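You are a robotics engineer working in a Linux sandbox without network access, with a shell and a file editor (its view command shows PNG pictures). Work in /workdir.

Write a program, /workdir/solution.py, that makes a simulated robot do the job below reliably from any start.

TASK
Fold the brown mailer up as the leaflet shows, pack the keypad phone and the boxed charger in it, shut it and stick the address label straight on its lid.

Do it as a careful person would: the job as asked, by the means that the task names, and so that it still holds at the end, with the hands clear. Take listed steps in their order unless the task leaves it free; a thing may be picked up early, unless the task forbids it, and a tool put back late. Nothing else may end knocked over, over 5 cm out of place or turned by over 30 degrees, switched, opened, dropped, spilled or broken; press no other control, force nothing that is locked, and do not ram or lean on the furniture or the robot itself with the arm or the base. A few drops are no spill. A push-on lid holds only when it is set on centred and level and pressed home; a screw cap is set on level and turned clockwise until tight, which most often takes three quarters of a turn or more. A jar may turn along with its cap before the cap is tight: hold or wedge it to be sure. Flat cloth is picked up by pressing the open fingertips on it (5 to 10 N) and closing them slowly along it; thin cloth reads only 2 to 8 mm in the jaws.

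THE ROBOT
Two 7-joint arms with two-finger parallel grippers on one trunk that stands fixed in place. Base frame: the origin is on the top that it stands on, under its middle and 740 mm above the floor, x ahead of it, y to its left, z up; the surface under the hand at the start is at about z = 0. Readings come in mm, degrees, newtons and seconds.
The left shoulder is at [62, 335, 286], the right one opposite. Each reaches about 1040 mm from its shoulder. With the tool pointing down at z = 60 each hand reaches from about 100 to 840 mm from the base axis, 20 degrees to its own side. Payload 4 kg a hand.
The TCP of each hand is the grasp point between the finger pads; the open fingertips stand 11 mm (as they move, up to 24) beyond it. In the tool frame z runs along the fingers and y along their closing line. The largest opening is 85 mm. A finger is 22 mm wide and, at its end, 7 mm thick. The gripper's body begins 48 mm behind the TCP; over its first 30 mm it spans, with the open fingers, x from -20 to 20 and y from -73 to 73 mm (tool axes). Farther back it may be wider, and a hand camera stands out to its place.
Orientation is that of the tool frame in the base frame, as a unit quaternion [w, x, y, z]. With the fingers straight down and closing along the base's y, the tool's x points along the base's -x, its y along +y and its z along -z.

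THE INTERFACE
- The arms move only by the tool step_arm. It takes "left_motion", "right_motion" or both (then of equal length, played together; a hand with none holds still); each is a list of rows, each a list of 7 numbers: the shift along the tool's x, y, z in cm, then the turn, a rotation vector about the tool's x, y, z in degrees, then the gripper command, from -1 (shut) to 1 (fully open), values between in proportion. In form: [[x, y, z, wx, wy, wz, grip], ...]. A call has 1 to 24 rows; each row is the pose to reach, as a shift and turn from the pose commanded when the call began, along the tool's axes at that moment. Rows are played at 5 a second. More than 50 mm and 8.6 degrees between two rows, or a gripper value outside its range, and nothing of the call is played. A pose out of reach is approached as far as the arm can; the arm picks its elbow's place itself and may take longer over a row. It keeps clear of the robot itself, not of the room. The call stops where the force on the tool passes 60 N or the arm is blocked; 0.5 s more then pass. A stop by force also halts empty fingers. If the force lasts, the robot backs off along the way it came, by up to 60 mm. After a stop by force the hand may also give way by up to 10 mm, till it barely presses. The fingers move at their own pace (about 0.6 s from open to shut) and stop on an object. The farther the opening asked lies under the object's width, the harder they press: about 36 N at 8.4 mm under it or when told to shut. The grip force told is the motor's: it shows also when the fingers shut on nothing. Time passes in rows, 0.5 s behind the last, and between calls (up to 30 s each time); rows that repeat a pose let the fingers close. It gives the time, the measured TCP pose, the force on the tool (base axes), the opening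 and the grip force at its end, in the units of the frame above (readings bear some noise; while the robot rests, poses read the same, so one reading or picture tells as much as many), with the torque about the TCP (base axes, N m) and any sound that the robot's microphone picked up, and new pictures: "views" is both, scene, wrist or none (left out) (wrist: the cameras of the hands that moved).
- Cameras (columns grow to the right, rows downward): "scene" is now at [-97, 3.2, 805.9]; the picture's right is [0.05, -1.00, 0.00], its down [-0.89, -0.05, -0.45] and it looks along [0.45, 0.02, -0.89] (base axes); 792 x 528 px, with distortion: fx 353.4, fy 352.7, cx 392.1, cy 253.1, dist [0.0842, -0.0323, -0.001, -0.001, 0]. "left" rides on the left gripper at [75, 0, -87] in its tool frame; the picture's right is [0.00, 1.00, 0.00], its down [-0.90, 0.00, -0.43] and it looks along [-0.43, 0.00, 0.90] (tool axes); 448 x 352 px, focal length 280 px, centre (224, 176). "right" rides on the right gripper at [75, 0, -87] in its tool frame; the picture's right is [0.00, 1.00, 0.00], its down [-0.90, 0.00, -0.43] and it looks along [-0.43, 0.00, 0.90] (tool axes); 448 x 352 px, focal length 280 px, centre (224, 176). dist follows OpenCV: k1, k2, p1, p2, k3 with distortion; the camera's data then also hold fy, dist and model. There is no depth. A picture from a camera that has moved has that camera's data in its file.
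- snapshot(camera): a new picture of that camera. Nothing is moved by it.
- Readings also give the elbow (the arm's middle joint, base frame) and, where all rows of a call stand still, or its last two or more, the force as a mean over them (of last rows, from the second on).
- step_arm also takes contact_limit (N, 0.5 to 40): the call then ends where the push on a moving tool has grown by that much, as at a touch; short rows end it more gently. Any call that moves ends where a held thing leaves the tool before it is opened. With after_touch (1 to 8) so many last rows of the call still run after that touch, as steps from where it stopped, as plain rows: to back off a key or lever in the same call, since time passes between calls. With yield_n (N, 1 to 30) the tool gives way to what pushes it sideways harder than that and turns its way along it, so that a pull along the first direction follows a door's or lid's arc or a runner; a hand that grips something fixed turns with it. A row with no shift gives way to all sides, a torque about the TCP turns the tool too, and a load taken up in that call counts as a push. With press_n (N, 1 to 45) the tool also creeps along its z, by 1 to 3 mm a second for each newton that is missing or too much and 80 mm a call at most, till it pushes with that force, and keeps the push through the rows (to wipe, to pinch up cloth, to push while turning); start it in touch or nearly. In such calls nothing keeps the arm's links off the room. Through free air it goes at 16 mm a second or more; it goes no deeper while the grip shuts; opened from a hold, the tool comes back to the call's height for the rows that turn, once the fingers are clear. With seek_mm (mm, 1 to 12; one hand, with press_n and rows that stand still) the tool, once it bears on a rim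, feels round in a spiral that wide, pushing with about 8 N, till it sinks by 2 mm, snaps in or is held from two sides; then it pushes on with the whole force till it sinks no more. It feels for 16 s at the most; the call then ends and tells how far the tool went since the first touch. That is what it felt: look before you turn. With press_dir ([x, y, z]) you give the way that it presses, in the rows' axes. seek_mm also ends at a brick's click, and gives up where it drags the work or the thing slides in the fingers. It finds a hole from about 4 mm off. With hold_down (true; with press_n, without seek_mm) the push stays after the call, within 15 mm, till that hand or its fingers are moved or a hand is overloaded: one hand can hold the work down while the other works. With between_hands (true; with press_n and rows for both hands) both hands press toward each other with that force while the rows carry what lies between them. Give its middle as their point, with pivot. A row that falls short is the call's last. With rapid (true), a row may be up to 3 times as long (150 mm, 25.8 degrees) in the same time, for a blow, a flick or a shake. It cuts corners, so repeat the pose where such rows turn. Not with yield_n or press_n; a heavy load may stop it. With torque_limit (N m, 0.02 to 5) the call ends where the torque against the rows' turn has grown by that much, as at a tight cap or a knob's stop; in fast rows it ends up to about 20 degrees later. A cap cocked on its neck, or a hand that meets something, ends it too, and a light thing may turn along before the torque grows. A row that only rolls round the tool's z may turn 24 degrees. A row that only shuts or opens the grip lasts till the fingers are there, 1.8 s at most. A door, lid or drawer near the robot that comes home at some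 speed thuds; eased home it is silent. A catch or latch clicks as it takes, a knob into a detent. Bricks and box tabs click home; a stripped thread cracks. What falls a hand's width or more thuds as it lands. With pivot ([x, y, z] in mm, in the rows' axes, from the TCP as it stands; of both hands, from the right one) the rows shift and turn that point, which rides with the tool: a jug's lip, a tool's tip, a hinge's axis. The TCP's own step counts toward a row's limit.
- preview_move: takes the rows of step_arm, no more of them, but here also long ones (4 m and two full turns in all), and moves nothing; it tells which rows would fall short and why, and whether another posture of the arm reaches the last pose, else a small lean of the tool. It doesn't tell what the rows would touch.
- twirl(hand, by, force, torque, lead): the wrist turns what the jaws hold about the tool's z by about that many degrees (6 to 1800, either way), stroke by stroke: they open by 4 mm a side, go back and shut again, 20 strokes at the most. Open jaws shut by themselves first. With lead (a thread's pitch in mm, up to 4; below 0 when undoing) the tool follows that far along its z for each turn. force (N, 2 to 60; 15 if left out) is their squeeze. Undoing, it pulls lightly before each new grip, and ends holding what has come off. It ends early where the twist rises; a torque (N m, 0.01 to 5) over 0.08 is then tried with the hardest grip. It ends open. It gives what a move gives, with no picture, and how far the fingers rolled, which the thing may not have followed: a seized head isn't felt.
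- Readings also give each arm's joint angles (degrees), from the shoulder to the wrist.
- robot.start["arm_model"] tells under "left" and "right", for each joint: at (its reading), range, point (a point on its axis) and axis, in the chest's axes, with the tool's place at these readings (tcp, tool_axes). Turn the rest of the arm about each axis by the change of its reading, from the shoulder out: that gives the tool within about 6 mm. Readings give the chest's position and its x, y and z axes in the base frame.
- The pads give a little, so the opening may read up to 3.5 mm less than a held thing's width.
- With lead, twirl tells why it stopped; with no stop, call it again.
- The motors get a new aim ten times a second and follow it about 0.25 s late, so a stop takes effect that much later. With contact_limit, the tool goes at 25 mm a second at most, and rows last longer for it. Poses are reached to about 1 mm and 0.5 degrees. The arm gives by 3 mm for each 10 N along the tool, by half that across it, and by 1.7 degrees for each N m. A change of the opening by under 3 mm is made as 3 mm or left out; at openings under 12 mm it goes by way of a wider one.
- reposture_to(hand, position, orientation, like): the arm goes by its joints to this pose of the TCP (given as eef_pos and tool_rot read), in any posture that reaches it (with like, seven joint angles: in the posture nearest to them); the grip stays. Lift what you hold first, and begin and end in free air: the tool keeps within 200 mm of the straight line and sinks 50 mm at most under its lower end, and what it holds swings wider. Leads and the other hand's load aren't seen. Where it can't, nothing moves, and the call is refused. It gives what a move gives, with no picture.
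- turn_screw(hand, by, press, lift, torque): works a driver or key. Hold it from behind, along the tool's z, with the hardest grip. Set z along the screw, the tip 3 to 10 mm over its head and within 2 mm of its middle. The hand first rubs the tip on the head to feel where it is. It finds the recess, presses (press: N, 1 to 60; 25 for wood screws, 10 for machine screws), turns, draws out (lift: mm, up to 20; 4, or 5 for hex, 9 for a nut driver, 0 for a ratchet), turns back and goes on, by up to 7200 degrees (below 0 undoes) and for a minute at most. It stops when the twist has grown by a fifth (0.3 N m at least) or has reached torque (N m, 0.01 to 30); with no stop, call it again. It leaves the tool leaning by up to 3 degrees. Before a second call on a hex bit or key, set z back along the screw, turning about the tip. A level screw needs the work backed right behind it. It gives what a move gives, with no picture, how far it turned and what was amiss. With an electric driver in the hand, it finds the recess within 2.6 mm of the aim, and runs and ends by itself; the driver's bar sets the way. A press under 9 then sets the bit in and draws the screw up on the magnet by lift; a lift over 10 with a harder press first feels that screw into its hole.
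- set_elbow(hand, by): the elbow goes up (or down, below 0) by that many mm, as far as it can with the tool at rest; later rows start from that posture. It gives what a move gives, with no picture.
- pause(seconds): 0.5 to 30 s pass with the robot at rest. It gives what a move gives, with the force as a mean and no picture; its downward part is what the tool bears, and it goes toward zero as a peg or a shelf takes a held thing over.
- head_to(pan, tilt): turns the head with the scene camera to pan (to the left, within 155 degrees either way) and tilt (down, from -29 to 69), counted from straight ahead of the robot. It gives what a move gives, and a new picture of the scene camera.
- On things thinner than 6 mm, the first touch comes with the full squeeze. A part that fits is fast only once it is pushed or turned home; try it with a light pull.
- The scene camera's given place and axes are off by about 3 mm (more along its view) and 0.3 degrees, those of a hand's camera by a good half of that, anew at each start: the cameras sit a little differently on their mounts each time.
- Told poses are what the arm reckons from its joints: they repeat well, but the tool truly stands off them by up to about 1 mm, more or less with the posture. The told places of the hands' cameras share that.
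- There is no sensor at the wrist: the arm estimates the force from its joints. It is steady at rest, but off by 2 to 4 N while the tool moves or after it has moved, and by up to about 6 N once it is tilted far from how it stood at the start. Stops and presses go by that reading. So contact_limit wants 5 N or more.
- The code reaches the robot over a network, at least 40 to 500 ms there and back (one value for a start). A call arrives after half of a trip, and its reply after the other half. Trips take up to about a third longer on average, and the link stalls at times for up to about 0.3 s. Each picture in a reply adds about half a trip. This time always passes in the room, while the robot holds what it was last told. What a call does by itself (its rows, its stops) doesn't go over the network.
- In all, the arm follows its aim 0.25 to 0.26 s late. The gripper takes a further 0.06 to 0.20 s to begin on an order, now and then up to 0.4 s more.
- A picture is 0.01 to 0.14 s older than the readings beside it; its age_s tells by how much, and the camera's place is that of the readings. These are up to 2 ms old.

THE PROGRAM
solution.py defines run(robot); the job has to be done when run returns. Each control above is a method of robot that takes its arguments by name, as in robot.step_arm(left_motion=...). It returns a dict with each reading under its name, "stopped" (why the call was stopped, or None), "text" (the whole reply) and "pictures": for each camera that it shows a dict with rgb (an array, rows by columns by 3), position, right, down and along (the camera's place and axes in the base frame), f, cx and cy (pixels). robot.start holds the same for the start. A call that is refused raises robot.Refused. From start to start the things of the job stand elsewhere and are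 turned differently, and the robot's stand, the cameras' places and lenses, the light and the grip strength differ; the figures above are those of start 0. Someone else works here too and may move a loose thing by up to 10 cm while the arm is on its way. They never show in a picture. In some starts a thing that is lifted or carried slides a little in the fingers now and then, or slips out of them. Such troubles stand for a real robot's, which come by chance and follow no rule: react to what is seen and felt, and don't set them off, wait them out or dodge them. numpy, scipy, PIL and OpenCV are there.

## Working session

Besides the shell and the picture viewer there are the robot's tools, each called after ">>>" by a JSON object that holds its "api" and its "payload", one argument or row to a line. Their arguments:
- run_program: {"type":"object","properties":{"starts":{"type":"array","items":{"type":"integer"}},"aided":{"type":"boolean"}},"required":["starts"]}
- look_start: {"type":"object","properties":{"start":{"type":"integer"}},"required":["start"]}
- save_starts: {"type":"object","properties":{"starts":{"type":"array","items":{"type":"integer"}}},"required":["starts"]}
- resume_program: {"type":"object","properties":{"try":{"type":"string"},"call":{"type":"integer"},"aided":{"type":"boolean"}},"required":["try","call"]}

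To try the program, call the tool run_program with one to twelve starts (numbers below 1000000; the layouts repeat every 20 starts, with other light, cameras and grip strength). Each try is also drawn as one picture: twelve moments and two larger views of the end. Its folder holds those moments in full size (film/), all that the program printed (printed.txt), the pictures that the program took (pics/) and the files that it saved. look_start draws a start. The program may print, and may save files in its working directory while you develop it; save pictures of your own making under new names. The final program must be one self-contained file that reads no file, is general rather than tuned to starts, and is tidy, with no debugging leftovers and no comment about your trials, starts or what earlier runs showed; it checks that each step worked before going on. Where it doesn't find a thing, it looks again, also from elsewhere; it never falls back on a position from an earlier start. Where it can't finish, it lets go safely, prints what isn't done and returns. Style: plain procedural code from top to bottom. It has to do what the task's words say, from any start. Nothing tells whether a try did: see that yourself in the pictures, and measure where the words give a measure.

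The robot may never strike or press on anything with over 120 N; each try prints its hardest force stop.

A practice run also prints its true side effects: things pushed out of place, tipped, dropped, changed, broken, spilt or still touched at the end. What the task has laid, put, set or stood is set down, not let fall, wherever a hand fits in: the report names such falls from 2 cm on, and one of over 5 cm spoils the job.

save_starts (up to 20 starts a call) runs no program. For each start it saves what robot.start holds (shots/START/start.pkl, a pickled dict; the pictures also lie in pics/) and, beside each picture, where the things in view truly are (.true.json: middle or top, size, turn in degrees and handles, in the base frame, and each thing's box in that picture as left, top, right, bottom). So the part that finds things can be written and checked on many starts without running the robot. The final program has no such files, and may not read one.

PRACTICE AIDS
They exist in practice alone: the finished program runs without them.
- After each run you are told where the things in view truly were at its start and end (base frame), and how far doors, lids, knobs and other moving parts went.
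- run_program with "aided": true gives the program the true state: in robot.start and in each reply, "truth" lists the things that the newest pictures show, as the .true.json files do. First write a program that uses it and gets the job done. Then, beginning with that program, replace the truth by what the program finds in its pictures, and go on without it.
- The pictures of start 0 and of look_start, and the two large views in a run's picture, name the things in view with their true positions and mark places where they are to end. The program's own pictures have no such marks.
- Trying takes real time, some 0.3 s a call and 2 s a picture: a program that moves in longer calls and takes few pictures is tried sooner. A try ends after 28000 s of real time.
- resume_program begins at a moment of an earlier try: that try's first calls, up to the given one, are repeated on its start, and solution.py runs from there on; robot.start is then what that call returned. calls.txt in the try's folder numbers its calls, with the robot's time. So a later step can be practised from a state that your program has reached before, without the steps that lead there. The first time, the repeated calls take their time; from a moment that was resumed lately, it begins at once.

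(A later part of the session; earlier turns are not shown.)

>>> {"api": "run_program", "payload": {
  "starts": [180,181,185,186,190,192,197,199],
  "aided": true
}}

```text
start 180: the program ran to its end; ended at 550 s after 296 calls; force stops 0; side effects: none; picture: runs/056_start180/film.png
truly, at the start (base frame, mm): brown mailer middle [214.0, 145.0, 2.0], turned -125.0 degrees; keypad phone middle [553.0, 226.0, 8.0], turned -118.0 degrees; brown mailer inside top [218.0, 143.0, 3.0], turned -125.0 degrees; boxed charger middle [470.0, 371.0, 12.0], turned -157.0 degrees; address label middle [132.0, -198.0, 75.0], turned -117.0 degrees; brown mailer lid middle [352.0, 47.0, 2.0], turned to -0.0 degrees (shut 90.0, open 0.0); brown mailer tuck flap middle [418.0, 0.0, 2.0], turned to -0.0 degrees (shut 90.0, open 0.0); brown mailer left inner wall middle [330.0, 307.0, 2.0], turned to 0.0 degrees (shut 90.0, open 0.0); brown mailer right lid wing middle [289.0, -43.0, 2.0], turned to 0.0 degrees (shut 90.0, open 0.0); brown mailer back wall middle [284.0, 95.0, 2.0], turned to -0.0 degrees (shut 90.0, open 0.0); brown mailer left lid wing middle [417.0, 136.0, 2.0], turned to 0.0 degrees (shut 90.0, open 0.0); brown mailer left wall top middle [310.0, 279.0, 2.0], turned to 0.0 degrees (shut 90.0, open 0.0); brown mailer right back ear middle [214.0, -1.0, 2.0], turned to 0.0 degrees (shut 90.0, open 0.0); brown mailer left back ear middle [352.0, 193.0, 2.0], turned to 0.0 degrees (shut 90.0, open 0.0); brown mailer left outer wall middle [290.0, 251.0, 2.0], turned to -0.0 degrees (shut 90.0, open 0.0); brown mailer left front ear middle [215.0, 291.0, 2.0], turned to -0.0 degrees (shut 90.0, open 0.0)
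truly, at the end (base frame, mm): brown mailer middle [256.0, 348.0, 2.0], turned 102.0 degrees; brown mailer inside top [252.0, 348.0, 3.0], turned 102.0 degrees; boxed charger middle [351.0, 599.0, 12.0], turned -150.0 degrees; address label middle [132.0, -198.0, 75.0], turned -117.0 degrees; brown mailer right front ear middle [288.0, 477.0, 31.0], turned to -0.5 degrees (shut 90.0, open 0.0); brown mailer front wall middle [313.0, 361.0, 32.0], turned to 81.7 degrees (shut 90.0, open 0.0); brown mailer left inner wall middle [297.0, 154.0, 2.0], turned to 0.0 degrees (shut 90.0, open 0.0); brown mailer left wall top middle [290.0, 187.0, 2.0], turned to 0.0 degrees (shut 90.0, open 0.0); brown mailer right lid wing middle [163.0, 441.0, 116.0], turned to 0.4 degrees (shut 90.0, open 0.0); brown mailer tuck flap middle [205.0, 338.0, 175.0], turned to 83.1 degrees (shut 90.0, open 0.0); brown mailer left lid wing middle [209.0, 226.0, 116.0], turned to 0.1 degrees (shut 90.0, open 0.0); brown mailer lid middle [186.0, 334.0, 116.0], turned to 0.3 degrees (shut 90.0, open 0.0); brown mailer right outer wall middle [228.0, 476.0, 2.0], turned to 0.1 degrees (shut 90.0, open 0.0); brown mailer left outer wall middle [283.0, 221.0, 2.0], turned to 0.1 degrees (shut 90.0, open 0.0); brown mailer left back ear middle [215.0, 220.0, 30.0], turned to -18.9 degrees (shut 90.0, open 0.0); brown mailer back wall middle [198.0, 336.0, 33.0], turned to 81.4 degrees (shut 90.0, open 0.0)
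truly, parts that move: brown mailer lid turns from 90 (shut) to 0 (open) degrees: -0 at the start, -0 to 9.7 on the way, 0.3 at the end; brown mailer tuck flap turns from 90 (shut) to 0 (open) degrees: -0 at the start, -0 to 140.7 on the way, 83.1 at the end; brown mailer left inner wall turns from 90 (shut) to 0 (open) degrees: 0 at the start, 0 to 0 on the way, 0 at the end; brown mailer right lid wing turns from 90 (shut) to 0 (open) degrees: 0 at the start, 0 to 0.4 on the way, 0.4 at the end; brown mailer back wall turns from 90 (shut) to 0 (open) degrees: -0 at the start, -0.1 to 151.7 on the way, 81.4 at the end; brown mailer left lid wing turns from 90 (shut) to 0 (open) degrees: 0 at the start, 0 to 0.1 on the way, 0.1 at the end; brown mailer left wall top turns from 90 (shut) to 0 (open) degrees: 0 at the start, 0 to 0.1 on the way, 0 at the end; brown mailer right back ear turns from 90 (shut) to 0 (open) degrees: 0 at the start, -42.2 to 0.3 on the way, -18.9 at the end
Trying again: the phone is not where it was
Trying again: the mailer is not where it was
Trying again: stopped in row 2 (right hand): the arm was blocked (upper arm on something outside); the commanded pose is now the measured one
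Trying again: stopped in row 2 (right hand): the arm was blocked (upper arm on something outside); the commanded pose is now the measured one
Stopped: stopped in row 2 (right hand): the arm was blocked (upper arm on something outside); the commanded pose is now the measured one. Not done: folding one side, folding the other side, placing the mailer, packing the phone, packing the charger, shutting the lid, laying the label, pressing the label, clearing the hands.

start 181: the program ran to its end; ended at 739 s after 401 calls; force stops 0; side effects: none; picture: runs/056_start181/film.png
truly, at the start (base frame, mm): brown mailer middle [349.0, 45.0, 2.0], turned 157.0 degrees; keypad phone middle [338.0, 489.0, 8.0], turned 8.0 degrees; brown mailer inside top [347.0, 42.0, 3.0], turned 157.0 degrees; boxed charger middle [409.0, 345.0, 12.0], turned 83.0 degrees; address label middle [433.0, -237.0, 75.0], turned -90.0 degrees; brown mailer left back ear middle [425.0, -79.0, 2.0], turned to 0.0 degrees (shut 90.0, open 0.0); brown mailer left outer wall middle [469.0, -6.0, 2.0], turned to -0.0 degrees (shut 90.0, open 0.0); brown mailer left wall top middle [501.0, -19.0, 2.0], turned to 0.0 degrees (shut 90.0, open 0.0); brown mailer left inner wall middle [532.0, -33.0, 2.0], turned to 0.0 degrees (shut 90.0, open 0.0); brown mailer left lid wing middle [384.0, -154.0, 2.0], turned to 0.0 degrees (shut 90.0, open 0.0); label feeder middle [470.0, -237.0, 38.0], turned -90.0 degrees; brown mailer left front ear middle [491.0, 76.0, 2.0], turned to -0.0 degrees (shut 90.0, open 0.0); brown mailer back wall middle [315.0, -33.0, 2.0], turned to -0.0 degrees (shut 90.0, open 0.0); leaflet middle [641.0, 465.0, 133.0], turned -90.0 degrees; brown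 mailer lid middle [282.0, -111.0, 2.0], turned to -0.0 degrees (shut 90.0, open 0.0); brown mailer front wall middle [382.0, 124.0, 2.0], turned to 0.0 degrees (shut 90.0, open 0.0)
truly, at the end (base frame, mm): brown mailer middle [343.0, 16.0, 2.0], turned 81.0 degrees; keypad phone middle [325.0, 12.0, 11.0], turned -84.0 degrees; brown mailer inside top [339.0, 17.0, 3.0], turned 81.0 degrees; address label middle [433.0, -237.0, 75.0], turned -90.0 degrees; brown mailer tuck flap middle [268.0, 28.0, 174.0], turned to 83.5 degrees (shut 90.0, open 0.0); brown mailer lid middle [267.0, 28.0, 112.0], turned to -24.8 degrees (shut 90.0, open 0.0); brown mailer left lid wing middle [274.0, -59.0, 122.0], turned to 95.3 degrees (shut 90.0, open 0.0); brown mailer right wall top middle [358.0, 110.0, 65.0], turned to 87.9 degrees (shut 90.0, open 0.0); brown mailer front wall middle [397.0, 7.0, 33.0], turned to 90.0 degrees (shut 90.0, open 0.0); brown mailer left wall top middle [328.0, -78.0, 65.0], turned to 88.8 degrees (shut 90.0, open 0.0); brown mailer back wall middle [290.0, 25.0, 33.0], turned to 89.3 degrees (shut 90.0, open 0.0); brown mailer right inner wall middle [358.0, 106.0, 34.0], turned to 91.4 degrees (shut 90.0, open 0.0); brown mailer left inner wall middle [329.0, -74.0, 34.0], turned to 90.6 degrees (shut 90.0, open 0.0); brown mailer right outer wall middle [359.0, 113.0, 33.0], turned to 89.6 degrees (shut 90.0, open 0.0); brown mailer left outer wall middle [328.0, -81.0, 33.0], turned to 89.6 degrees (shut 90.0, open 0.0); label feeder middle [470.0, -237.0, 38.0], turned -90.0 degrees
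truly, parts that move: brown mailer left back ear turns from 90 (shut) to 0 (open) degrees: 0 at the start, -41.7 to 156.7 on the way, 89.5 at the end; brown mailer left outer wall turns from 90 (shut) to 0 (open) degrees: -0 at the start, -0 to 90.4 on the way, 89.6 at the end; brown mailer left wall top turns from 90 (shut) to 0 (open) degrees: 0 at the start, 0 to 93.7 on the way, 88.8 at the end; brown mailer left inner wall turns from 90 (shut) to 0 (open) degrees: 0 at the start, 0 to 110.8 on the way, 90.6 at the end; brown mailer left lid wing turns from 90 (shut) to 0 (open) degrees: 0 at the start, 0 to 164.8 on the way, 95.3 at the end; brown mailer left front ear turns from 90 (shut) to 0 (open) degrees: -0 at the start, -9.2 to 161.7 on the way, 89.5 at the end; brown mailer back wall turns from 90 (shut) to 0 (open) degrees: -0 at the start, -0.1 to 151.6 on the way, 89.3 at the end; brown mailer lid turns from 90 (shut) to 0 (open) degrees: -0 at the start, -52.8 to 9.3 on the way, -24.8 at the end
Trying again: the mailer is not where it was
Trying again: stopped in row 5 (left hand): the force on the tool changed by as much as was asked; the commanded pose now lies on the row's line, as far along as the tool got
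Trying again: the phone does not show in the mailer
Stopped: the phone does not show in the mailer. Not done: packing the phone, packing the charger, shutting the lid, laying the label, pressing the label, clearing the hands.

start 185: the program ran to its end; ended at 1019 s after 496 calls; force stops 0; side effects: none; picture: runs/056_start185/film.png
truly, at the start (base frame, mm): brown mailer middle [344.0, 218.0, 2.0], turned -84.0 degrees; keypad phone middle [167.0, 581.0, 8.0], turned 146.0 degrees; brown mailer inside top [348.0, 219.0, 3.0], turned -84.0 degrees; boxed charger middle [375.0, 647.0, 12.0], turned -42.0 degrees; address label middle [240.0, -131.0, 75.0], turned -54.0 degrees; brown mailer right inner wall middle [365.0, 20.0, 2.0], turned to 0.0 degrees (shut 90.0, open 0.0); brown mailer right wall top middle [362.0, 55.0, 2.0], turned to 0.0 degrees (shut 90.0, open 0.0); brown mailer right outer wall middle [358.0, 89.0, 2.0], turned to -0.0 degrees (shut 90.0, open 0.0); brown mailer right back ear middle [440.0, 109.0, 2.0], turned to 0.0 degrees (shut 90.0, open 0.0); label feeder middle [270.0, -109.0, 38.0], turned -54.0 degrees; brown mailer right front ear middle [273.0, 91.0, 2.0], turned to -0.0 degrees (shut 90.0, open 0.0); brown mailer right lid wing middle [525.0, 127.0, 2.0], turned to 0.0 degrees (shut 90.0, open 0.0); brown mailer back wall middle [429.0, 228.0, 2.0], turned to -0.0 degrees (shut 90.0, open 0.0); brown mailer front wall middle [259.0, 209.0, 2.0], turned to 0.0 degrees (shut 90.0, open 0.0); brown mailer lid middle [513.0, 237.0, 2.0], turned to -0.0 degrees (shut 90.0, open 0.0); brown mailer left inner wall middle [323.0, 416.0, 2.0], turned to 0.0 degrees (shut 90.0, open 0.0)
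truly, at the end (base frame, mm): brown mailer middle [450.0, 5.0, 2.0], turned 75.0 degrees; address label middle [450.0, 13.0, 64.0], turned -104.0 degrees; brown mailer left wall top middle [426.0, -87.0, 64.0], turned to 91.2 degrees (shut 90.0, open 0.0); brown mailer right wall top middle [474.0, 98.0, 65.0], turned to 87.6 degrees (shut 90.0, open 0.0); brown mailer left outer wall middle [426.0, -90.0, 33.0], turned to 89.6 degrees (shut 90.0, open 0.0); label feeder middle [270.0, -109.0, 38.0], turned -54.0 degrees; brown mailer left lid wing middle [428.0, -76.0, 39.0], turned to 95.5 degrees (shut 90.0, open 0.0); brown mailer left inner wall middle [427.0, -83.0, 33.0], turned to 88.1 degrees (shut 90.0, open 0.0); brown mailer right outer wall middle [475.0, 101.0, 33.0], turned to 89.6 degrees (shut 90.0, open 0.0); brown mailer right lid wing middle [470.0, 86.0, 39.0], turned to 99.9 degrees (shut 90.0, open 0.0); brown mailer right inner wall middle [473.0, 94.0, 34.0], turned to 91.8 degrees (shut 90.0, open 0.0); brown mailer lid middle [450.0, 5.0, 62.0], turned to 91.2 degrees (shut 90.0, open 0.0); brown mailer back wall middle [399.0, 19.0, 33.0], turned to 91.2 degrees (shut 90.0, open 0.0); brown mailer tuck flap middle [500.0, -7.0, 32.0], turned to 88.4 degrees (shut 90.0, open 0.0); brown mailer front wall middle [503.0, -8.0, 33.0], turned to 89.2 degrees (shut 90.0, open 0.0); wide plug middle [376.0, -452.0, 4.0], turned -90.0 degrees
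truly, parts that move: brown mailer right inner wall turns from 90 (shut) to 0 (open) degrees: 0 at the start, 0 to 109 on the way, 91.8 at the end; brown mailer right wall top turns from 90 (shut) to 0 (open) degrees: 0 at the start, -0.9 to 92.1 on the way, 87.6 at the end; brown mailer right outer wall turns from 90 (shut) to 0 (open) degrees: -0 at the start, -0 to 90.5 on the way, 89.6 at the end; brown mailer right back ear turns from 90 (shut) to 0 (open) degrees: 0 at the start, -36.7 to 165.6 on the way, 89.6 at the end; brown mailer right front ear turns from 90 (shut) to 0 (open) degrees: -0 at the start, -3.6 to 157.9 on the way, 89.5 at the end; brown mailer right lid wing turns from 90 (shut) to 0 (open) degrees: 0 at the start, -0.9 to 171.2 on the way, 99.9 at the end; brown mailer back wall turns from 90 (shut) to 0 (open) degrees: -0 at the start, -0.2 to 150.4 on the way, 91.2 at the end; brown mailer front wall turns from 90 (shut) to 0 (open) degrees: 0 at the start, 0 to 136.4 on the way, 89.2 at the end
Trying again: the mailer is not where it was
Not done: the label is on the lid, but not straight within its edges.

start 186: the program ran to its end; ended at 386 s after 229 calls; force stops 0; side effects: none; picture: runs/056_start186/film.png
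truly, at the start (base frame, mm): brown mailer middle [347.0, -177.0, 2.0], turned -128.0 degrees; keypad phone middle [174.0, 26.0, 8.0], turned 175.0 degrees; brown mailer inside top [351.0, -180.0, 3.0], turned -128.0 degrees; boxed charger middle [369.0, 63.0, 12.0], turned -30.0 degrees; address label middle [191.0, -515.0, 75.0], turned -89.0 degrees; brown mailer left outer wall middle [428.0, -76.0, 2.0], turned to -0.0 degrees (shut 90.0, open 0.0); brown mailer left wall top middle [450.0, -48.0, 2.0], turned to 0.0 degrees (shut 90.0, open 0.0); brown mailer left back ear middle [487.0, -137.0, 2.0], turned to 0.0 degrees (shut 90.0, open 0.0); brown mailer left inner wall middle [471.0, -21.0, 2.0], turned to 0.0 degrees (shut 90.0, open 0.0); brown mailer left front ear middle [355.0, -32.0, 2.0], turned to -0.0 degrees (shut 90.0, open 0.0); brown mailer right lid wing middle [412.0, -369.0, 2.0], turned to 0.0 degrees (shut 90.0, open 0.0); brown mailer left lid wing middle [549.0, -197.0, 2.0], turned to 0.0 degrees (shut 90.0, open 0.0); brown mailer back wall middle [415.0, -231.0, 2.0], turned to -0.0 degrees (shut 90.0, open 0.0); label feeder middle [228.0, -515.0, 38.0], turned -89.0 degrees; brown mailer front wall middle [281.0, -124.0, 2.0], turned to 0.0 degrees (shut 90.0, open 0.0); brown mailer right back ear middle [339.0, -323.0, 2.0], turned to 0.0 degrees (shut 90.0, open 0.0)
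truly, at the end (base frame, mm): brown mailer middle [443.0, 44.0, 2.0], turned 91.0 degrees; keypad phone middle [394.0, 338.0, 8.0], turned 150.0 degrees; brown mailer inside top [439.0, 44.0, 3.0], turned 91.0 degrees; boxed charger middle [470.0, 380.0, 12.0], turned -150.0 degrees; address label middle [191.0, -515.0, 75.0], turned -89.0 degrees; brown mailer right inner wall middle [440.0, 243.0, 2.0], turned to 0.7 degrees (shut 90.0, open 0.0); brown mailer right lid wing middle [388.0, 153.0, 117.0], turned to 0.3 degrees (shut 90.0, open 0.0); brown mailer right wall top middle [441.0, 209.0, 2.0], turned to -0.7 degrees (shut 90.0, open 0.0); brown mailer tuck flap middle [417.0, 44.0, 179.0], turned to 68.3 degrees (shut 90.0, open 0.0); brown mailer right back ear middle [381.0, 161.0, 32.0], turned to -15.1 degrees (shut 90.0, open 0.0); brown mailer right outer wall middle [441.0, 174.0, 2.0], turned to 0.1 degrees (shut 90.0, open 0.0); brown mailer lid middle [389.0, 43.0, 117.0], turned to 1.6 degrees (shut 90.0, open 0.0); brown mailer right front ear middle [500.0, 163.0, 31.0], turned to -0.6 degrees (shut 90.0, open 0.0); brown mailer left lid wing middle [391.0, -67.0, 117.0], turned to 0.0 degrees (shut 90.0, open 0.0); leaflet middle [634.0, 200.0, 133.0], turned -92.0 degrees; brown mailer back wall middle [389.0, 43.0, 33.0], turned to 89.5 degrees (shut 90.0, open 0.0)
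truly, parts that move: brown mailer left outer wall turns from 90 (shut) to 0 (open) degrees: -0 at the start, -0 to 0.2 on the way, 0.2 at the end; brown mailer left wall top turns from 90 (shut) to 0 (open) degrees: 0 at the start, 0 to 0 on the way, 0 at the end; brown mailer left back ear turns from 90 (shut) to 0 (open) degrees: 0 at the start, -34.7 to 0.2 on the way, -34.7 at the end; brown mailer left inner wall turns from 90 (shut) to 0 (open) degrees: 0 at the start, 0 to 0 on the way, 0 at the end; brown mailer left front ear turns from 90 (shut) to 0 (open) degrees: -0 at the start, -8.1 to 0.2 on the way, -0.6 at the end; brown mailer right lid wing turns from 90 (shut) to 0 (open) degrees: 0 at the start, 0 to 0.4 on the way, 0.3 at the end; brown mailer left lid wing turns from 90 (shut) to 0 (open) degrees: 0 at the start, 0 to 0 on the way, 0 at the end; brown mailer back wall turns from 90 (shut) to 0 (open) degrees: -0 at the start, -0.1 to 149.8 on the way, 89.5 at the end
Trying again: stopped in row 1 (left hand): the arm was blocked (upper arm on something outside); the commanded pose is now the measured one
Trying again: stopped in row 4 (left hand): the arm was blocked (upper arm on something outside); the commanded pose is now the measured one
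Stopped: the mailer is not where it was. Not done: folding the back wall, folding one side, folding the other side, placing the mailer, packing the phone, packing the charger, shutting the lid, laying the label, pressing the label, clearing the hands.

start 190: the program ran to its end; ended at 598 s after 293 calls; force stops 0; side effects: none; picture: runs/056_start190/film.png
truly, at the start (base frame, mm): brown mailer middle [242.0, 54.0, 2.0], turned -56.0 degrees; keypad phone middle [284.0, 304.0, 8.0], turned 1.0 degrees; brown mailer inside top [245.0, 56.0, 3.0], turned -56.0 degrees; boxed charger middle [424.0, 341.0, 12.0], turned 26.0 degrees; address label middle [202.0, -310.0, 75.0], turned -57.0 degrees; brown mailer right back ear middle [378.0, 2.0, 2.0], turned to 0.0 degrees (shut 90.0, open 0.0); brown mailer right lid wing middle [444.0, 57.0, 2.0], turned to 0.0 degrees (shut 90.0, open 0.0); brown mailer right inner wall middle [353.0, -111.0, 2.0], turned to 0.0 degrees (shut 90.0, open 0.0); brown mailer right wall top middle [334.0, -83.0, 2.0], turned to 0.0 degrees (shut 90.0, open 0.0); brown mailer right outer wall middle [314.0, -54.0, 2.0], turned to -0.0 degrees (shut 90.0, open 0.0); brown mailer back wall middle [313.0, 102.0, 2.0], turned to -0.0 degrees (shut 90.0, open 0.0); brown mailer lid middle [383.0, 148.0, 2.0], turned to -0.0 degrees (shut 90.0, open 0.0); leaflet middle [635.0, 405.0, 133.0], turned -91.0 degrees; brown mailer right front ear middle [238.0, -91.0, 2.0], turned to -0.0 degrees (shut 90.0, open 0.0); brown mailer tuck flap middle [449.0, 193.0, 2.0], turned to -0.0 degrees (shut 90.0, open 0.0); brown mailer left lid wing middle [322.0, 240.0, 2.0], turned to 0.0 degrees (shut 90.0, open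 0.0)
truly, at the end (base frame, mm): brown mailer middle [495.0, -112.0, 2.0], turned 94.0 degrees; keypad phone middle [284.0, 306.0, 8.0], turned 3.0 degrees; brown mailer inside top [491.0, -112.0, 3.0], turned 94.0 degrees; boxed charger middle [424.0, 341.0, 12.0], turned 26.0 degrees; address label middle [202.0, -310.0, 75.0], turned -57.0 degrees; brown mailer right front ear middle [546.0, 11.0, 31.0], turned to -0.6 degrees (shut 90.0, open 0.0); brown mailer front wall middle [554.0, -108.0, 32.0], turned to 80.2 degrees (shut 90.0, open 0.0); brown mailer left lid wing middle [441.0, -226.0, 117.0], turned to 4.8 degrees (shut 90.0, open 0.0); brown mailer right lid wing middle [423.0, -7.0, 117.0], turned to 0.3 degrees (shut 90.0, open 0.0); brown mailer tuck flap middle [454.0, -115.0, 174.0], turned to 82.8 degrees (shut 90.0, open 0.0); brown mailer lid middle [431.0, -117.0, 117.0], turned to 0.3 degrees (shut 90.0, open 0.0); brown mailer right outer wall middle [486.0, 18.0, 2.0], turned to 0.3 degrees (shut 90.0, open 0.0); brown mailer back wall middle [438.0, -116.0, 33.0], turned to 84.6 degrees (shut 90.0, open 0.0); brown mailer left wall top middle [505.0, -249.0, 54.0], turned to 39.9 degrees (shut 90.0, open 0.0); brown mailer right back ear middle [423.0, 1.0, 31.0], turned to -17.2 degrees (shut 90.0, open 0.0); brown mailer left inner wall middle [503.0, -220.0, 68.0], turned to 68.4 degrees (shut 90.0, open 0.0)
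truly, parts that move: brown mailer right back ear turns from 90 (shut) to 0 (open) degrees: 0 at the start, -42.9 to 0.3 on the way, -17.2 at the end; brown mailer right lid wing turns from 90 (shut) to 0 (open) degrees: 0 at the start, 0 to 0.3 on the way, 0.3 at the end; brown mailer right inner wall turns from 90 (shut) to 0 (open) degrees: 0 at the start, 0 to 1 on the way, 0.5 at the end; brown mailer right wall top turns from 90 (shut) to 0 (open) degrees: 0 at the start, -0.8 to 1.2 on the way, 1.2 at the end; brown mailer right outer wall turns from 90 (shut) to 0 (open) degrees: -0 at the start, -0 to 0.8 on the way, 0.3 at the end; brown mailer back wall turns from 90 (shut) to 0 (open) degrees: -0 at the start, -0.1 to 151.9 on the way, 84.6 at the end; brown mailer lid turns from 90 (shut) to 0 (open) degrees: -0 at the start, -0 to 9.7 on the way, 0.3 at the end; brown mailer right front ear turns from 90 (shut) to 0 (open) degrees: -0 at the start, -4 to -0 on the way, -0.6 at the end
Trying again: the mailer is not where it was
Trying again: the fold did not set: [('outer', -1), ('top', -1), ('inner', -1)]
Trying again: the fold did not set: [('outer', -1), ('top', -1), ('inner', -1)]
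Stopped: the fold did not set: [('outer', -1), ('top', -1), ('inner', -1)]. Not done: folding one side, folding the other side, placing the mailer, packing the phone, packing the charger, shutting the lid, laying the label, pressing the label, clearing the hands.

start 192: the program ran to its end; ended at 1046 s after 546 calls; force stops 0; side effects: none; picture: runs/056_start192/film.png
truly, at the start (base frame, mm): brown mailer middle [241.0, 40.0, 2.0], turned -173.0 degrees; keypad phone middle [362.0, 196.0, 8.0], turned 0.0 degrees; brown mailer inside top [241.0, 36.0, 3.0], turned -173.0 degrees; boxed charger middle [270.0, 282.0, 12.0], turned -172.0 degrees; address label middle [435.0, -404.0, 75.0], turned -99.0 degrees; leaflet middle [645.0, 304.0, 133.0], turned -91.0 degrees; brown mailer left front ear middle [348.0, 139.0, 2.0], turned to -0.0 degrees (shut 90.0, open 0.0); brown mailer left lid wing middle [371.0, -114.0, 2.0], turned to 0.0 degrees (shut 90.0, open 0.0); brown mailer left inner wall middle [438.0, 65.0, 2.0], turned to 0.0 degrees (shut 90.0, open 0.0); brown mailer left back ear middle [369.0, -28.0, 2.0], turned to 0.0 degrees (shut 90.0, open 0.0); brown mailer left wall top middle [404.0, 61.0, 2.0], turned to 0.0 degrees (shut 90.0, open 0.0); brown mailer tuck flap middle [272.0, -207.0, 2.0], turned to -0.0 degrees (shut 90.0, open 0.0); brown mailer lid middle [262.0, -128.0, 2.0], turned to -0.0 degrees (shut 90.0, open 0.0); brown mailer left outer wall middle [370.0, 57.0, 2.0], turned to -0.0 degrees (shut 90.0, open 0.0); brown mailer front wall middle [230.0, 125.0, 2.0], turned to 0.0 degrees (shut 90.0, open 0.0); label feeder middle [472.0, -409.0, 38.0], turned -99.0 degrees
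truly, at the end (base frame, mm): brown mailer middle [347.0, -45.0, 2.0], turned 81.0 degrees; keypad phone middle [348.0, -44.0, 11.0], turned 81.0 degrees; brown mailer inside top [343.0, -44.0, 3.0], turned 81.0 degrees; boxed charger middle [370.0, 459.0, 12.0], turned -180.0 degrees; address label middle [435.0, -404.0, 75.0], turned -99.0 degrees; brown mailer tuck flap middle [271.0, -33.0, 173.0], turned to 84.4 degrees (shut 90.0, open 0.0); brown mailer lid middle [270.0, -33.0, 112.0], turned to -24.6 degrees (shut 90.0, open 0.0); brown mailer right wall top middle [361.0, 49.0, 65.0], turned to 89.5 degrees (shut 90.0, open 0.0); brown mailer right lid wing middle [287.0, 76.0, 112.0], turned to -0.4 degrees (shut 90.0, open 0.0); brown mailer left lid wing middle [277.0, -123.0, 122.0], turned to 87.6 degrees (shut 90.0, open 0.0); brown mailer front wall middle [400.0, -53.0, 33.0], turned to 89.8 degrees (shut 90.0, open 0.0); brown mailer right inner wall middle [361.0, 45.0, 34.0], turned to 89.9 degrees (shut 90.0, open 0.0); brown mailer right outer wall middle [362.0, 52.0, 33.0], turned to 89.6 degrees (shut 90.0, open 0.0); brown mailer left wall top middle [332.0, -139.0, 64.0], turned to 92.4 degrees (shut 90.0, open 0.0); brown mailer back wall middle [293.0, -37.0, 33.0], turned to 89.0 degrees (shut 90.0, open 0.0); brown mailer left inner wall middle [333.0, -135.0, 33.0], turned to 87.0 degrees (shut 90.0, open 0.0)
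truly, parts that move: brown mailer left front ear turns from 90 (shut) to 0 (open) degrees: -0 at the start, -8.9 to 160.8 on the way, 89.5 at the end; brown mailer left lid wing turns from 90 (shut) to 0 (open) degrees: 0 at the start, 0 to 167.3 on the way, 87.6 at the end; brown mailer left inner wall turns from 90 (shut) to 0 (open) degrees: 0 at the start, 0 to 108.9 on the way, 87 at the end; brown mailer left back ear turns from 90 (shut) to 0 (open) degrees: 0 at the start, -43 to 156.1 on the way, 89.5 at the end; brown mailer left wall top turns from 90 (shut) to 0 (open) degrees: 0 at the start, 0 to 94.1 on the way, 92.4 at the end; brown mailer tuck flap turns from 90 (shut) to 0 (open) degrees: -0 at the start, -0 to 141.9 on the way, 84.4 at the end; brown mailer lid turns from 90 (shut) to 0 (open) degrees: -0 at the start, -52.1 to 10 on the way, -24.6 at the end; brown mailer left outer wall turns from 90 (shut) to 0 (open) degrees: -0 at the start, -0 to 90.4 on the way, 89.6 at the end
Trying again: stopped in row 5 (left hand): the force on the tool changed by as much as was asked; the commanded pose now lies on the row's line, as far along as the tool got
Trying again: the mailer is not where it was
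Trying again: stopped in row 1 (left hand): the arm was blocked (upper arm on something outside); the commanded pose is now the measured one
Trying again: the phone does not show in the mailer
Trying again: the phone was not found
Stopped: the phone was not found. Not done: packing the phone, packing the charger, shutting the lid, laying the label, pressing the label, clearing the hands.

start 197: the program ran to its end; ended at 206 s after 143 calls; force stops 1, the hardest at 60 N; side effects: none; picture: runs/056_start197/film.png
truly, at the start (base frame, mm): brown mailer middle [397.0, -177.0, 2.0], turned -111.0 degrees; keypad phone middle [154.0, 209.0, 8.0], turned 18.0 degrees; brown mailer inside top [401.0, -178.0, 3.0], turned -111.0 degrees; boxed charger middle [118.0, -7.0, 12.0], turned 63.0 degrees; address label middle [352.0, -510.0, 75.0], turned -68.0 degrees; label feeder middle [386.0, -497.0, 38.0], turned -68.0 degrees; brown mailer right inner wall middle [325.0, -362.0, 2.0], turned to 0.0 degrees (shut 90.0, open 0.0); leaflet middle [607.0, 208.0, 133.0], turned -86.0 degrees; brown mailer right wall top middle [337.0, -330.0, 2.0], turned to 0.0 degrees (shut 90.0, open 0.0); brown mailer right back ear middle [433.0, -318.0, 2.0], turned to 0.0 degrees (shut 90.0, open 0.0); brown mailer right outer wall middle [350.0, -298.0, 2.0], turned to -0.0 degrees (shut 90.0, open 0.0); brown mailer right lid wing middle [515.0, -341.0, 2.0], turned to 0.0 degrees (shut 90.0, open 0.0); brown mailer left inner wall middle [469.0, 9.0, 2.0], turned to 0.0 degrees (shut 90.0, open 0.0); brown mailer left wall top middle [457.0, -23.0, 2.0], turned to 0.0 degrees (shut 90.0, open 0.0); brown mailer right front ear middle [276.0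, -257.0, 2.0], turned to -0.0 degrees (shut 90.0, open 0.0); brown mailer left back ear middle [518.0, -96.0, 2.0], turned to 0.0 degrees (shut 90.0, open 0.0)
truly, at the end (base frame, mm): brown mailer middle [404.0, -175.0, 2.0], turned -110.0 degrees; keypad phone middle [154.0, 209.0, 8.0], turned 18.0 degrees; brown mailer inside top [408.0, -176.0, 3.0], turned -110.0 degrees; boxed charger middle [118.0, -7.0, 12.0], turned 63.0 degrees; address label middle [352.0, -510.0, 75.0], turned -68.0 degrees; brown mailer front wall middle [348.0, -155.0, 32.0], turned to 80.0 degrees (shut 90.0, open 0.0); brown mailer right front ear middle [307.0, -266.0, 31.0], turned to -0.9 degrees (shut 90.0, open 0.0); brown mailer right outer wall middle [359.0, -297.0, 2.0], turned to 0.1 degrees (shut 90.0, open 0.0); brown mailer right wall top middle [347.0, -330.0, 2.0], turned to -0.1 degrees (shut 90.0, open 0.0); brown mailer back wall middle [484.0, -204.0, 2.0], turned to 0.0 degrees (shut 90.0, open 0.0); brown mailer right back ear middle [442.0, -315.0, 2.0], turned to 0.0 degrees (shut 90.0, open 0.0); brown mailer left front ear middle [388.0, -43.0, 31.0], turned to -0.9 degrees (shut 90.0, open 0.0); brown mailer right inner wall middle [336.0, -362.0, 2.0], turned to -0.0 degrees (shut 90.0, open 0.0); brown mailer left outer wall middle [448.0, -53.0, 2.0], turned to 0.2 degrees (shut 90.0, open 0.0); brown mailer right lid wing middle [525.0, -337.0, 2.0], turned to 0.0 degrees (shut 90.0, open 0.0); brown mailer lid middle [563.0, -233.0, 2.0], turned to -0.0 degrees (shut 90.0, open 0.0)
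truly, parts that move: brown mailer right inner wall turns from 90 (shut) to 0 (open) degrees: 0 at the start, 0 to 0 on the way, -0 at the end; brown mailer right wall top turns from 90 (shut) to 0 (open) degrees: 0 at the start, -0.1 to 0 on the way, -0.1 at the end; brown mailer right back ear turns from 90 (shut) to 0 (open) degrees: 0 at the start, 0 to 0 on the way, 0 at the end; brown mailer right outer wall turns from 90 (shut) to 0 (open) degrees: -0 at the start, -0 to 0.3 on the way, 0.1 at the end; brown mailer right lid wing turns from 90 (shut) to 0 (open) degrees: 0 at the start, 0 to 0 on the way, 0 at the end; brown mailer left inner wall turns from 90 (shut) to 0 (open) degrees: 0 at the start, -0.1 to 0 on the way, -0.1 at the end; brown mailer left wall top turns from 90 (shut) to 0 (open) degrees: 0 at the start, -0.2 to 0 on the way, -0.2 at the end; brown mailer right front ear turns from 90 (shut) to 0 (open) degrees: -0 at the start, -4.6 to -0 on the way, -0.9 at the end
Trying again: stopped in row 10 (right hand): the force on the tool passed its limit at 60 N (the readings are from after the stop); the commanded pose is now the measured one
Trying again: the phone is not where it was
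Trying again: the phone is not where it was
Stopped: the phone is not where it was. Not done: raising the other end, raising the lid, folding the back wall, folding one side, folding the other side, placing the mailer, packing the phone, packing the charger, shutting the lid, laying the label, pressing the label, clearing the hands.

start 199: the program ran to its end; ended at 569 s after 307 calls; force stops 3, the hardest at 69 N; side effects: none; picture: runs/056_start199/film.png
truly, at the start (base frame, mm): brown mailer middle [315.0, 219.0, 2.0], turned 65.0 degrees; keypad phone middle [247.0, 473.0, 8.0], turned 1.0 degrees; brown mailer inside top [311.0, 220.0, 3.0], turned 65.0 degrees; boxed charger middle [425.0, 512.0, 12.0], turned -100.0 degrees; address label middle [203.0, -204.0, 75.0], turned -124.0 degrees; leaflet middle [632.0, 484.0, 133.0], turned -91.0 degrees; brown mailer left front ear middle [340.0, 75.0, 2.0], turned to -0.0 degrees (shut 90.0, open 0.0); brown mailer left outer wall middle [259.0, 101.0, 2.0], turned to -0.0 degrees (shut 90.0, open 0.0); brown mailer front wall middle [392.0, 182.0, 2.0], turned to 0.0 degrees (shut 90.0, open 0.0); brown mailer right inner wall middle [400.0, 398.0, 2.0], turned to 0.0 degrees (shut 90.0, open 0.0); brown mailer left wall top middle [244.0, 70.0, 2.0], turned to 0.0 degrees (shut 90.0, open 0.0); brown mailer left inner wall middle [229.0, 39.0, 2.0], turned to 0.0 degrees (shut 90.0, open 0.0); brown mailer right wall top middle [386.0, 367.0, 2.0], turned to 0.0 degrees (shut 90.0, open 0.0); brown mailer left back ear middle [188.0, 148.0, 2.0], turned to 0.0 degrees (shut 90.0, open 0.0); brown mailer right outer wall middle [371.0, 336.0, 2.0], turned to -0.0 degrees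 (shut 90.0, open 0.0); brown mailer right back ear middle [290.0, 362.0, 2.0], turned to 0.0 degrees (shut 90.0, open 0.0)
truly, at the end (base frame, mm): brown mailer middle [468.0, 9.0, 2.0], turned 94.0 degrees; keypad phone middle [247.0, 473.0, 8.0], turned 1.0 degrees; brown mailer inside top [464.0, 9.0, 3.0], turned 94.0 degrees; boxed charger middle [425.0, 512.0, 12.0], turned -100.0 degrees; address label middle [203.0, -204.0, 75.0], turned -124.0 degrees; brown mailer right front ear middle [518.0, 132.0, 31.0], turned to -0.6 degrees (shut 90.0, open 0.0); brown mailer front wall middle [527.0, 14.0, 32.0], turned to 80.7 degrees (shut 90.0, open 0.0); brown mailer left lid wing middle [416.0, -105.0, 117.0], turned to 5.4 degrees (shut 90.0, open 0.0); brown mailer right lid wing middle [397.0, 115.0, 117.0], turned to 0.2 degrees (shut 90.0, open 0.0); brown mailer tuck flap middle [429.0, 6.0, 174.0], turned to 82.4 degrees (shut 90.0, open 0.0); brown mailer lid middle [405.0, 5.0, 117.0], turned to 0.3 degrees (shut 90.0, open 0.0); brown mailer right outer wall middle [458.0, 139.0, 2.0], turned to 0.1 degrees (shut 90.0, open 0.0); brown mailer back wall middle [411.0, 5.0, 33.0], turned to 85.5 degrees (shut 90.0, open 0.0); brown mailer left inner wall middle [477.0, -116.0, 63.0], turned to 5.5 degrees (shut 90.0, open 0.0); brown mailer right back ear middle [395.0, 122.0, 31.0], turned to -18.3 degrees (shut 90.0, open 0.0); brown mailer right wall top middle [455.0, 174.0, 2.0], turned to 1.0 degrees (shut 90.0, open 0.0)
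truly, parts that move: brown mailer left front ear turns from 90 (shut) to 0 (open) degrees: -0 at the start, -5.6 to 158.8 on the way, 83.9 at the end; brown mailer left outer wall turns from 90 (shut) to 0 (open) degrees: -0 at the start, -0 to 90.5 on the way, 23.2 at the end; brown mailer front wall turns from 90 (shut) to 0 (open) degrees: 0 at the start, 0 to 137.6 on the way, 80.7 at the end; brown mailer right inner wall turns from 90 (shut) to 0 (open) degrees: 0 at the start, 0 to 0.9 on the way, 0.6 at the end; brown mailer left wall top turns from 90 (shut) to 0 (open) degrees: 0 at the start, 0 to 163 on the way, 95.5 at the end; brown mailer left inner wall turns from 90 (shut) to 0 (open) degrees: 0 at the start, -43.2 to 121.7 on the way, 5.5 at the end; brown mailer right wall top turns from 90 (shut) to 0 (open) degrees: 0 at the start, -0.8 to 1.2 on the way, 1 at the end; brown mailer left back ear turns from 90 (shut) to 0 (open) degrees: 0 at the start, -46.3 to 160.4 on the way, 84.6 at the end
Trying again: the mailer is not where it was
Trying again: the fold did not set: [('outer', -1), ('top', -1), ('inner', -1)]
Trying again: the fold did not set: [('outer', -1), ('top', -1), ('inner', -1)]
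Stopped: the fold did not set: [('outer', -1), ('top', -1), ('inner', -1)]. Not done: folding one side, folding the other side, placing the mailer, packing the phone, packing the charger, shutting the lid, laying the label, pressing the label, clearing the hands.
```

```bash
cd /workdir; ls; ls dev tmp | head -100; wc -l dev/p*.py; cat tmp/dry.out | cut -c1-200 | head -60
```

```text
dev
old1
pics
runs
shots
solution.py
start0
tmp
dev:
dbg.py
drv.py
e1.py
e10.py
e11.py
e12.py
e13.py
e14.py
e15.py
e16.py
e17.py
e18.py
e19.py
e2.py
e20.py
e21.py
e22.py
e23.py
e24.py
e25.py
e26.py
e3.py
e4.py
e5.py
e6.py
e7.py
e8.py
e9.py
fake.py
fold.py
kin.py
lay.py
lg.sh
lib.py
lib2.py
mk.sh
mont.py
p0_head.py
p1_geom.py
p2_move.py
p3_see.py
p4_fold.py
p5_pack.py
p6_label.py
p7_run.py
pr.sh
prn.sh
rect.py
res.py
res2.py
upto.sh
x1.py
x2.py

tmp:
a.png
ang.py
b.png
c.py
c2.py
dry.out
dry.py
dryall.sh
ed1.py
ed2.py
ed3.py
lab.py
lf.py
log.txt
m.py
m0.png
m1.png
m2.png
m3.png
m4.png
mm.py
mod.py
ns.py
o0
o1
off.py
plan.py
q.py
r.py
sp.py
sp2.py
sp3.py
sub.py
t.py
t1.py
t2.py
t3.py
t4.py
t5.py
t6.py
things.pkl
things.py
   26 dev/p0_head.py
  204 dev/p1_geom.py
  212 dev/p2_move.py
  300 dev/p3_see.py
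  496 dev/p4_fold.py
  218 dev/p5_pack.py
  129 dev/p6_label.py
   98 dev/p7_run.py
 1683 total
0 t772 cpu84 S[350 195 0] park phone left [450 600 240] park charger left [590 480 330] S[395 135 90] S[260 345 100] S[335 -60 90] lay right [1, 180, 15] 55 0 20 | >pick:lL6 slide:lj5 release:lj5 >fol
1 t745 cpu83 S[425 -60 0] park charger left [310 580 90] S[440 120 90] S[365 210 110] S[350 15 80] lay right [-1, 180, 15] 25 0 30 | >rest:lj-41 raise_side:rF7 fold_ear:lP7
2 t837 cpu216 S[380 15 10] park phone right [390 360 90] S[425 120 90] park phone left [390 500 90] S[305 315 100] park phone left [430 540 90] park charger left [190 -200 330] S[290 -60 70] S[395 -15
3 t799 cpu184 S[335 -120 -10] S[380 135 100] park phone left [370 460 270] park charger left [290 520 210] S[440 -240 100] S[440 -270 100] S[335 -60 90] lay right [1, 0, 30] 35 0 20 | >rest:rj-20 pick
4 t762 cpu143 S[395 0 10] S[485 0 110] S[365 195 100] park phone left [370 540 0] park charger left [450 440 0] S[350 -60 80] lay right [1, 0, 30] 25 0 20 | >rest:lj-11 raise_side:rF4 fold_wing:lj-3
5 t717 cpu147 S[395 60 0] S[425 195 90] S[470 0 90] S[455 -150 90] park phone left [210 640 150] lay right [1, 0, 60] 35 180 30 | >fold_side:lj3
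6 t859 cpu123 S[425 -285 0] S[440 45 90] park phone left [390 340 150] park charger left [450 380 240] S[425 -195 100] S[320 -300 80] S[395 0 90] park charger left [450 360 240] lay right [1, 180, 0] 
7 t732 cpu95 S[365 -30 -10] S[425 135 100] park phone left [410 500 90] S[335 270 100] S[440 90 80] lay left [-1, 180, 30] 35 180 20 | 
8 t761 cpu69 S[410 -60 0] park phone left [390 520 150] S[470 30 110] S[500 -165 100] S[485 -225 100] S[335 -60 90] lay right [1, 180, 30] 35 0 20 | >rest:lj-1 >fold_wing:lj3
9 t816 cpu77 S[350 -135 -10] S[425 120 90] park phone left [390 440 120] park charger left [470 480 0] S[335 270 100] park phone left [470 460 270] S[305 -90 70] S[395 0 90] lay left [-1, 0, 0] 25 180
10 t753 cpu72 S[425 -105 0] S[485 -15 110] S[500 -120 90] S[425 -255 90] S[410 0 100] park phone left [410 500 0] lay right [1, 0, 60] 35 180 20 | >rest:lj-40 >fold_side:lj3 >fold_wing:lj1
11 t795 cpu96 S[335 0 -10] park charger left [410 440 120] S[425 120 90] park phone left [330 440 300] S[365 105 100] S[305 -90 70] S[395 -15 90] lay right [1, 0, 15] 35 0 20 | >rest:lj-11 >rest:rj-2 
12 t796 cpu58 S[395 -90 10] park phone left [370 440 330] S[425 120 90] park charger left [470 460 180] S[380 90 100] S[350 -60 80] lay right [-1, 180, 45] 35 0 30 | >rest:lj-3 peel:rj-1 fold_wing:lj-
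13 t800 cpu65 S[410 -195 0] S[410 120 90] park phone left [370 440 120] park charger left [450 460 210] S[380 45 100] S[305 -90 70] S[395 0 90] lay right [-1, 180, 60] 35 0 30 | >rest:lj-3 pick:lP1
14 t782 cpu49 S[365 -15 0] S[455 -15 110] S[365 105 100] S[305 -90 70] S[395 0 90] park phone left [390 420 270] park charger left [430 440 60] lay right [-1, 0, 60] 35 0 30 | >rest:rj-26 slide:lP-1 r
15 t762 cpu51 S[410 0 10] park charger left [350 540 240] S[425 135 90] S[500 -120 90] S[425 -255 90] S[440 0 100] lay right [1, 0, 60] 25 180 20 | >rest:lj-24 >fold_side:lj3 >fold_wing:lj1 peel_label
16 t791 cpu113 S[410 -60 0] S[425 135 90] park phone left [370 540 180] S[425 0 100] S[365 -240 80] S[395 0 90] park charger right [370 380 330] lay right [-1, 180, 60] 25 0 30 | >rest:lj-1 >slide:lj-
17 t817 cpu103 S[395 -255 0] park phone left [390 360 0] park charger left [470 380 30] S[410 45 80] S[380 15 100] S[335 -240 80] S[395 0 90] lay right [1, 180, 0] 35 180 20 | >pick:lL3 pick:lj3 set_d
18 t818 cpu81 S[410 -195 0] park phone left [410 440 180] S[410 120 90] park charger left [310 480 0] S[395 45 100] S[410 -285 90] S[395 -15 90] park charger left [410 440 0] lay right [1, 0, 15] 55 0
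19 t750 cpu78 S[410 0 0] S[440 120 90] S[470 -15 90] S[440 -210 90] S[395 0 90] park phone left [310 600 0] lay right [-1, 180, 45] 25 0 30 | 
```

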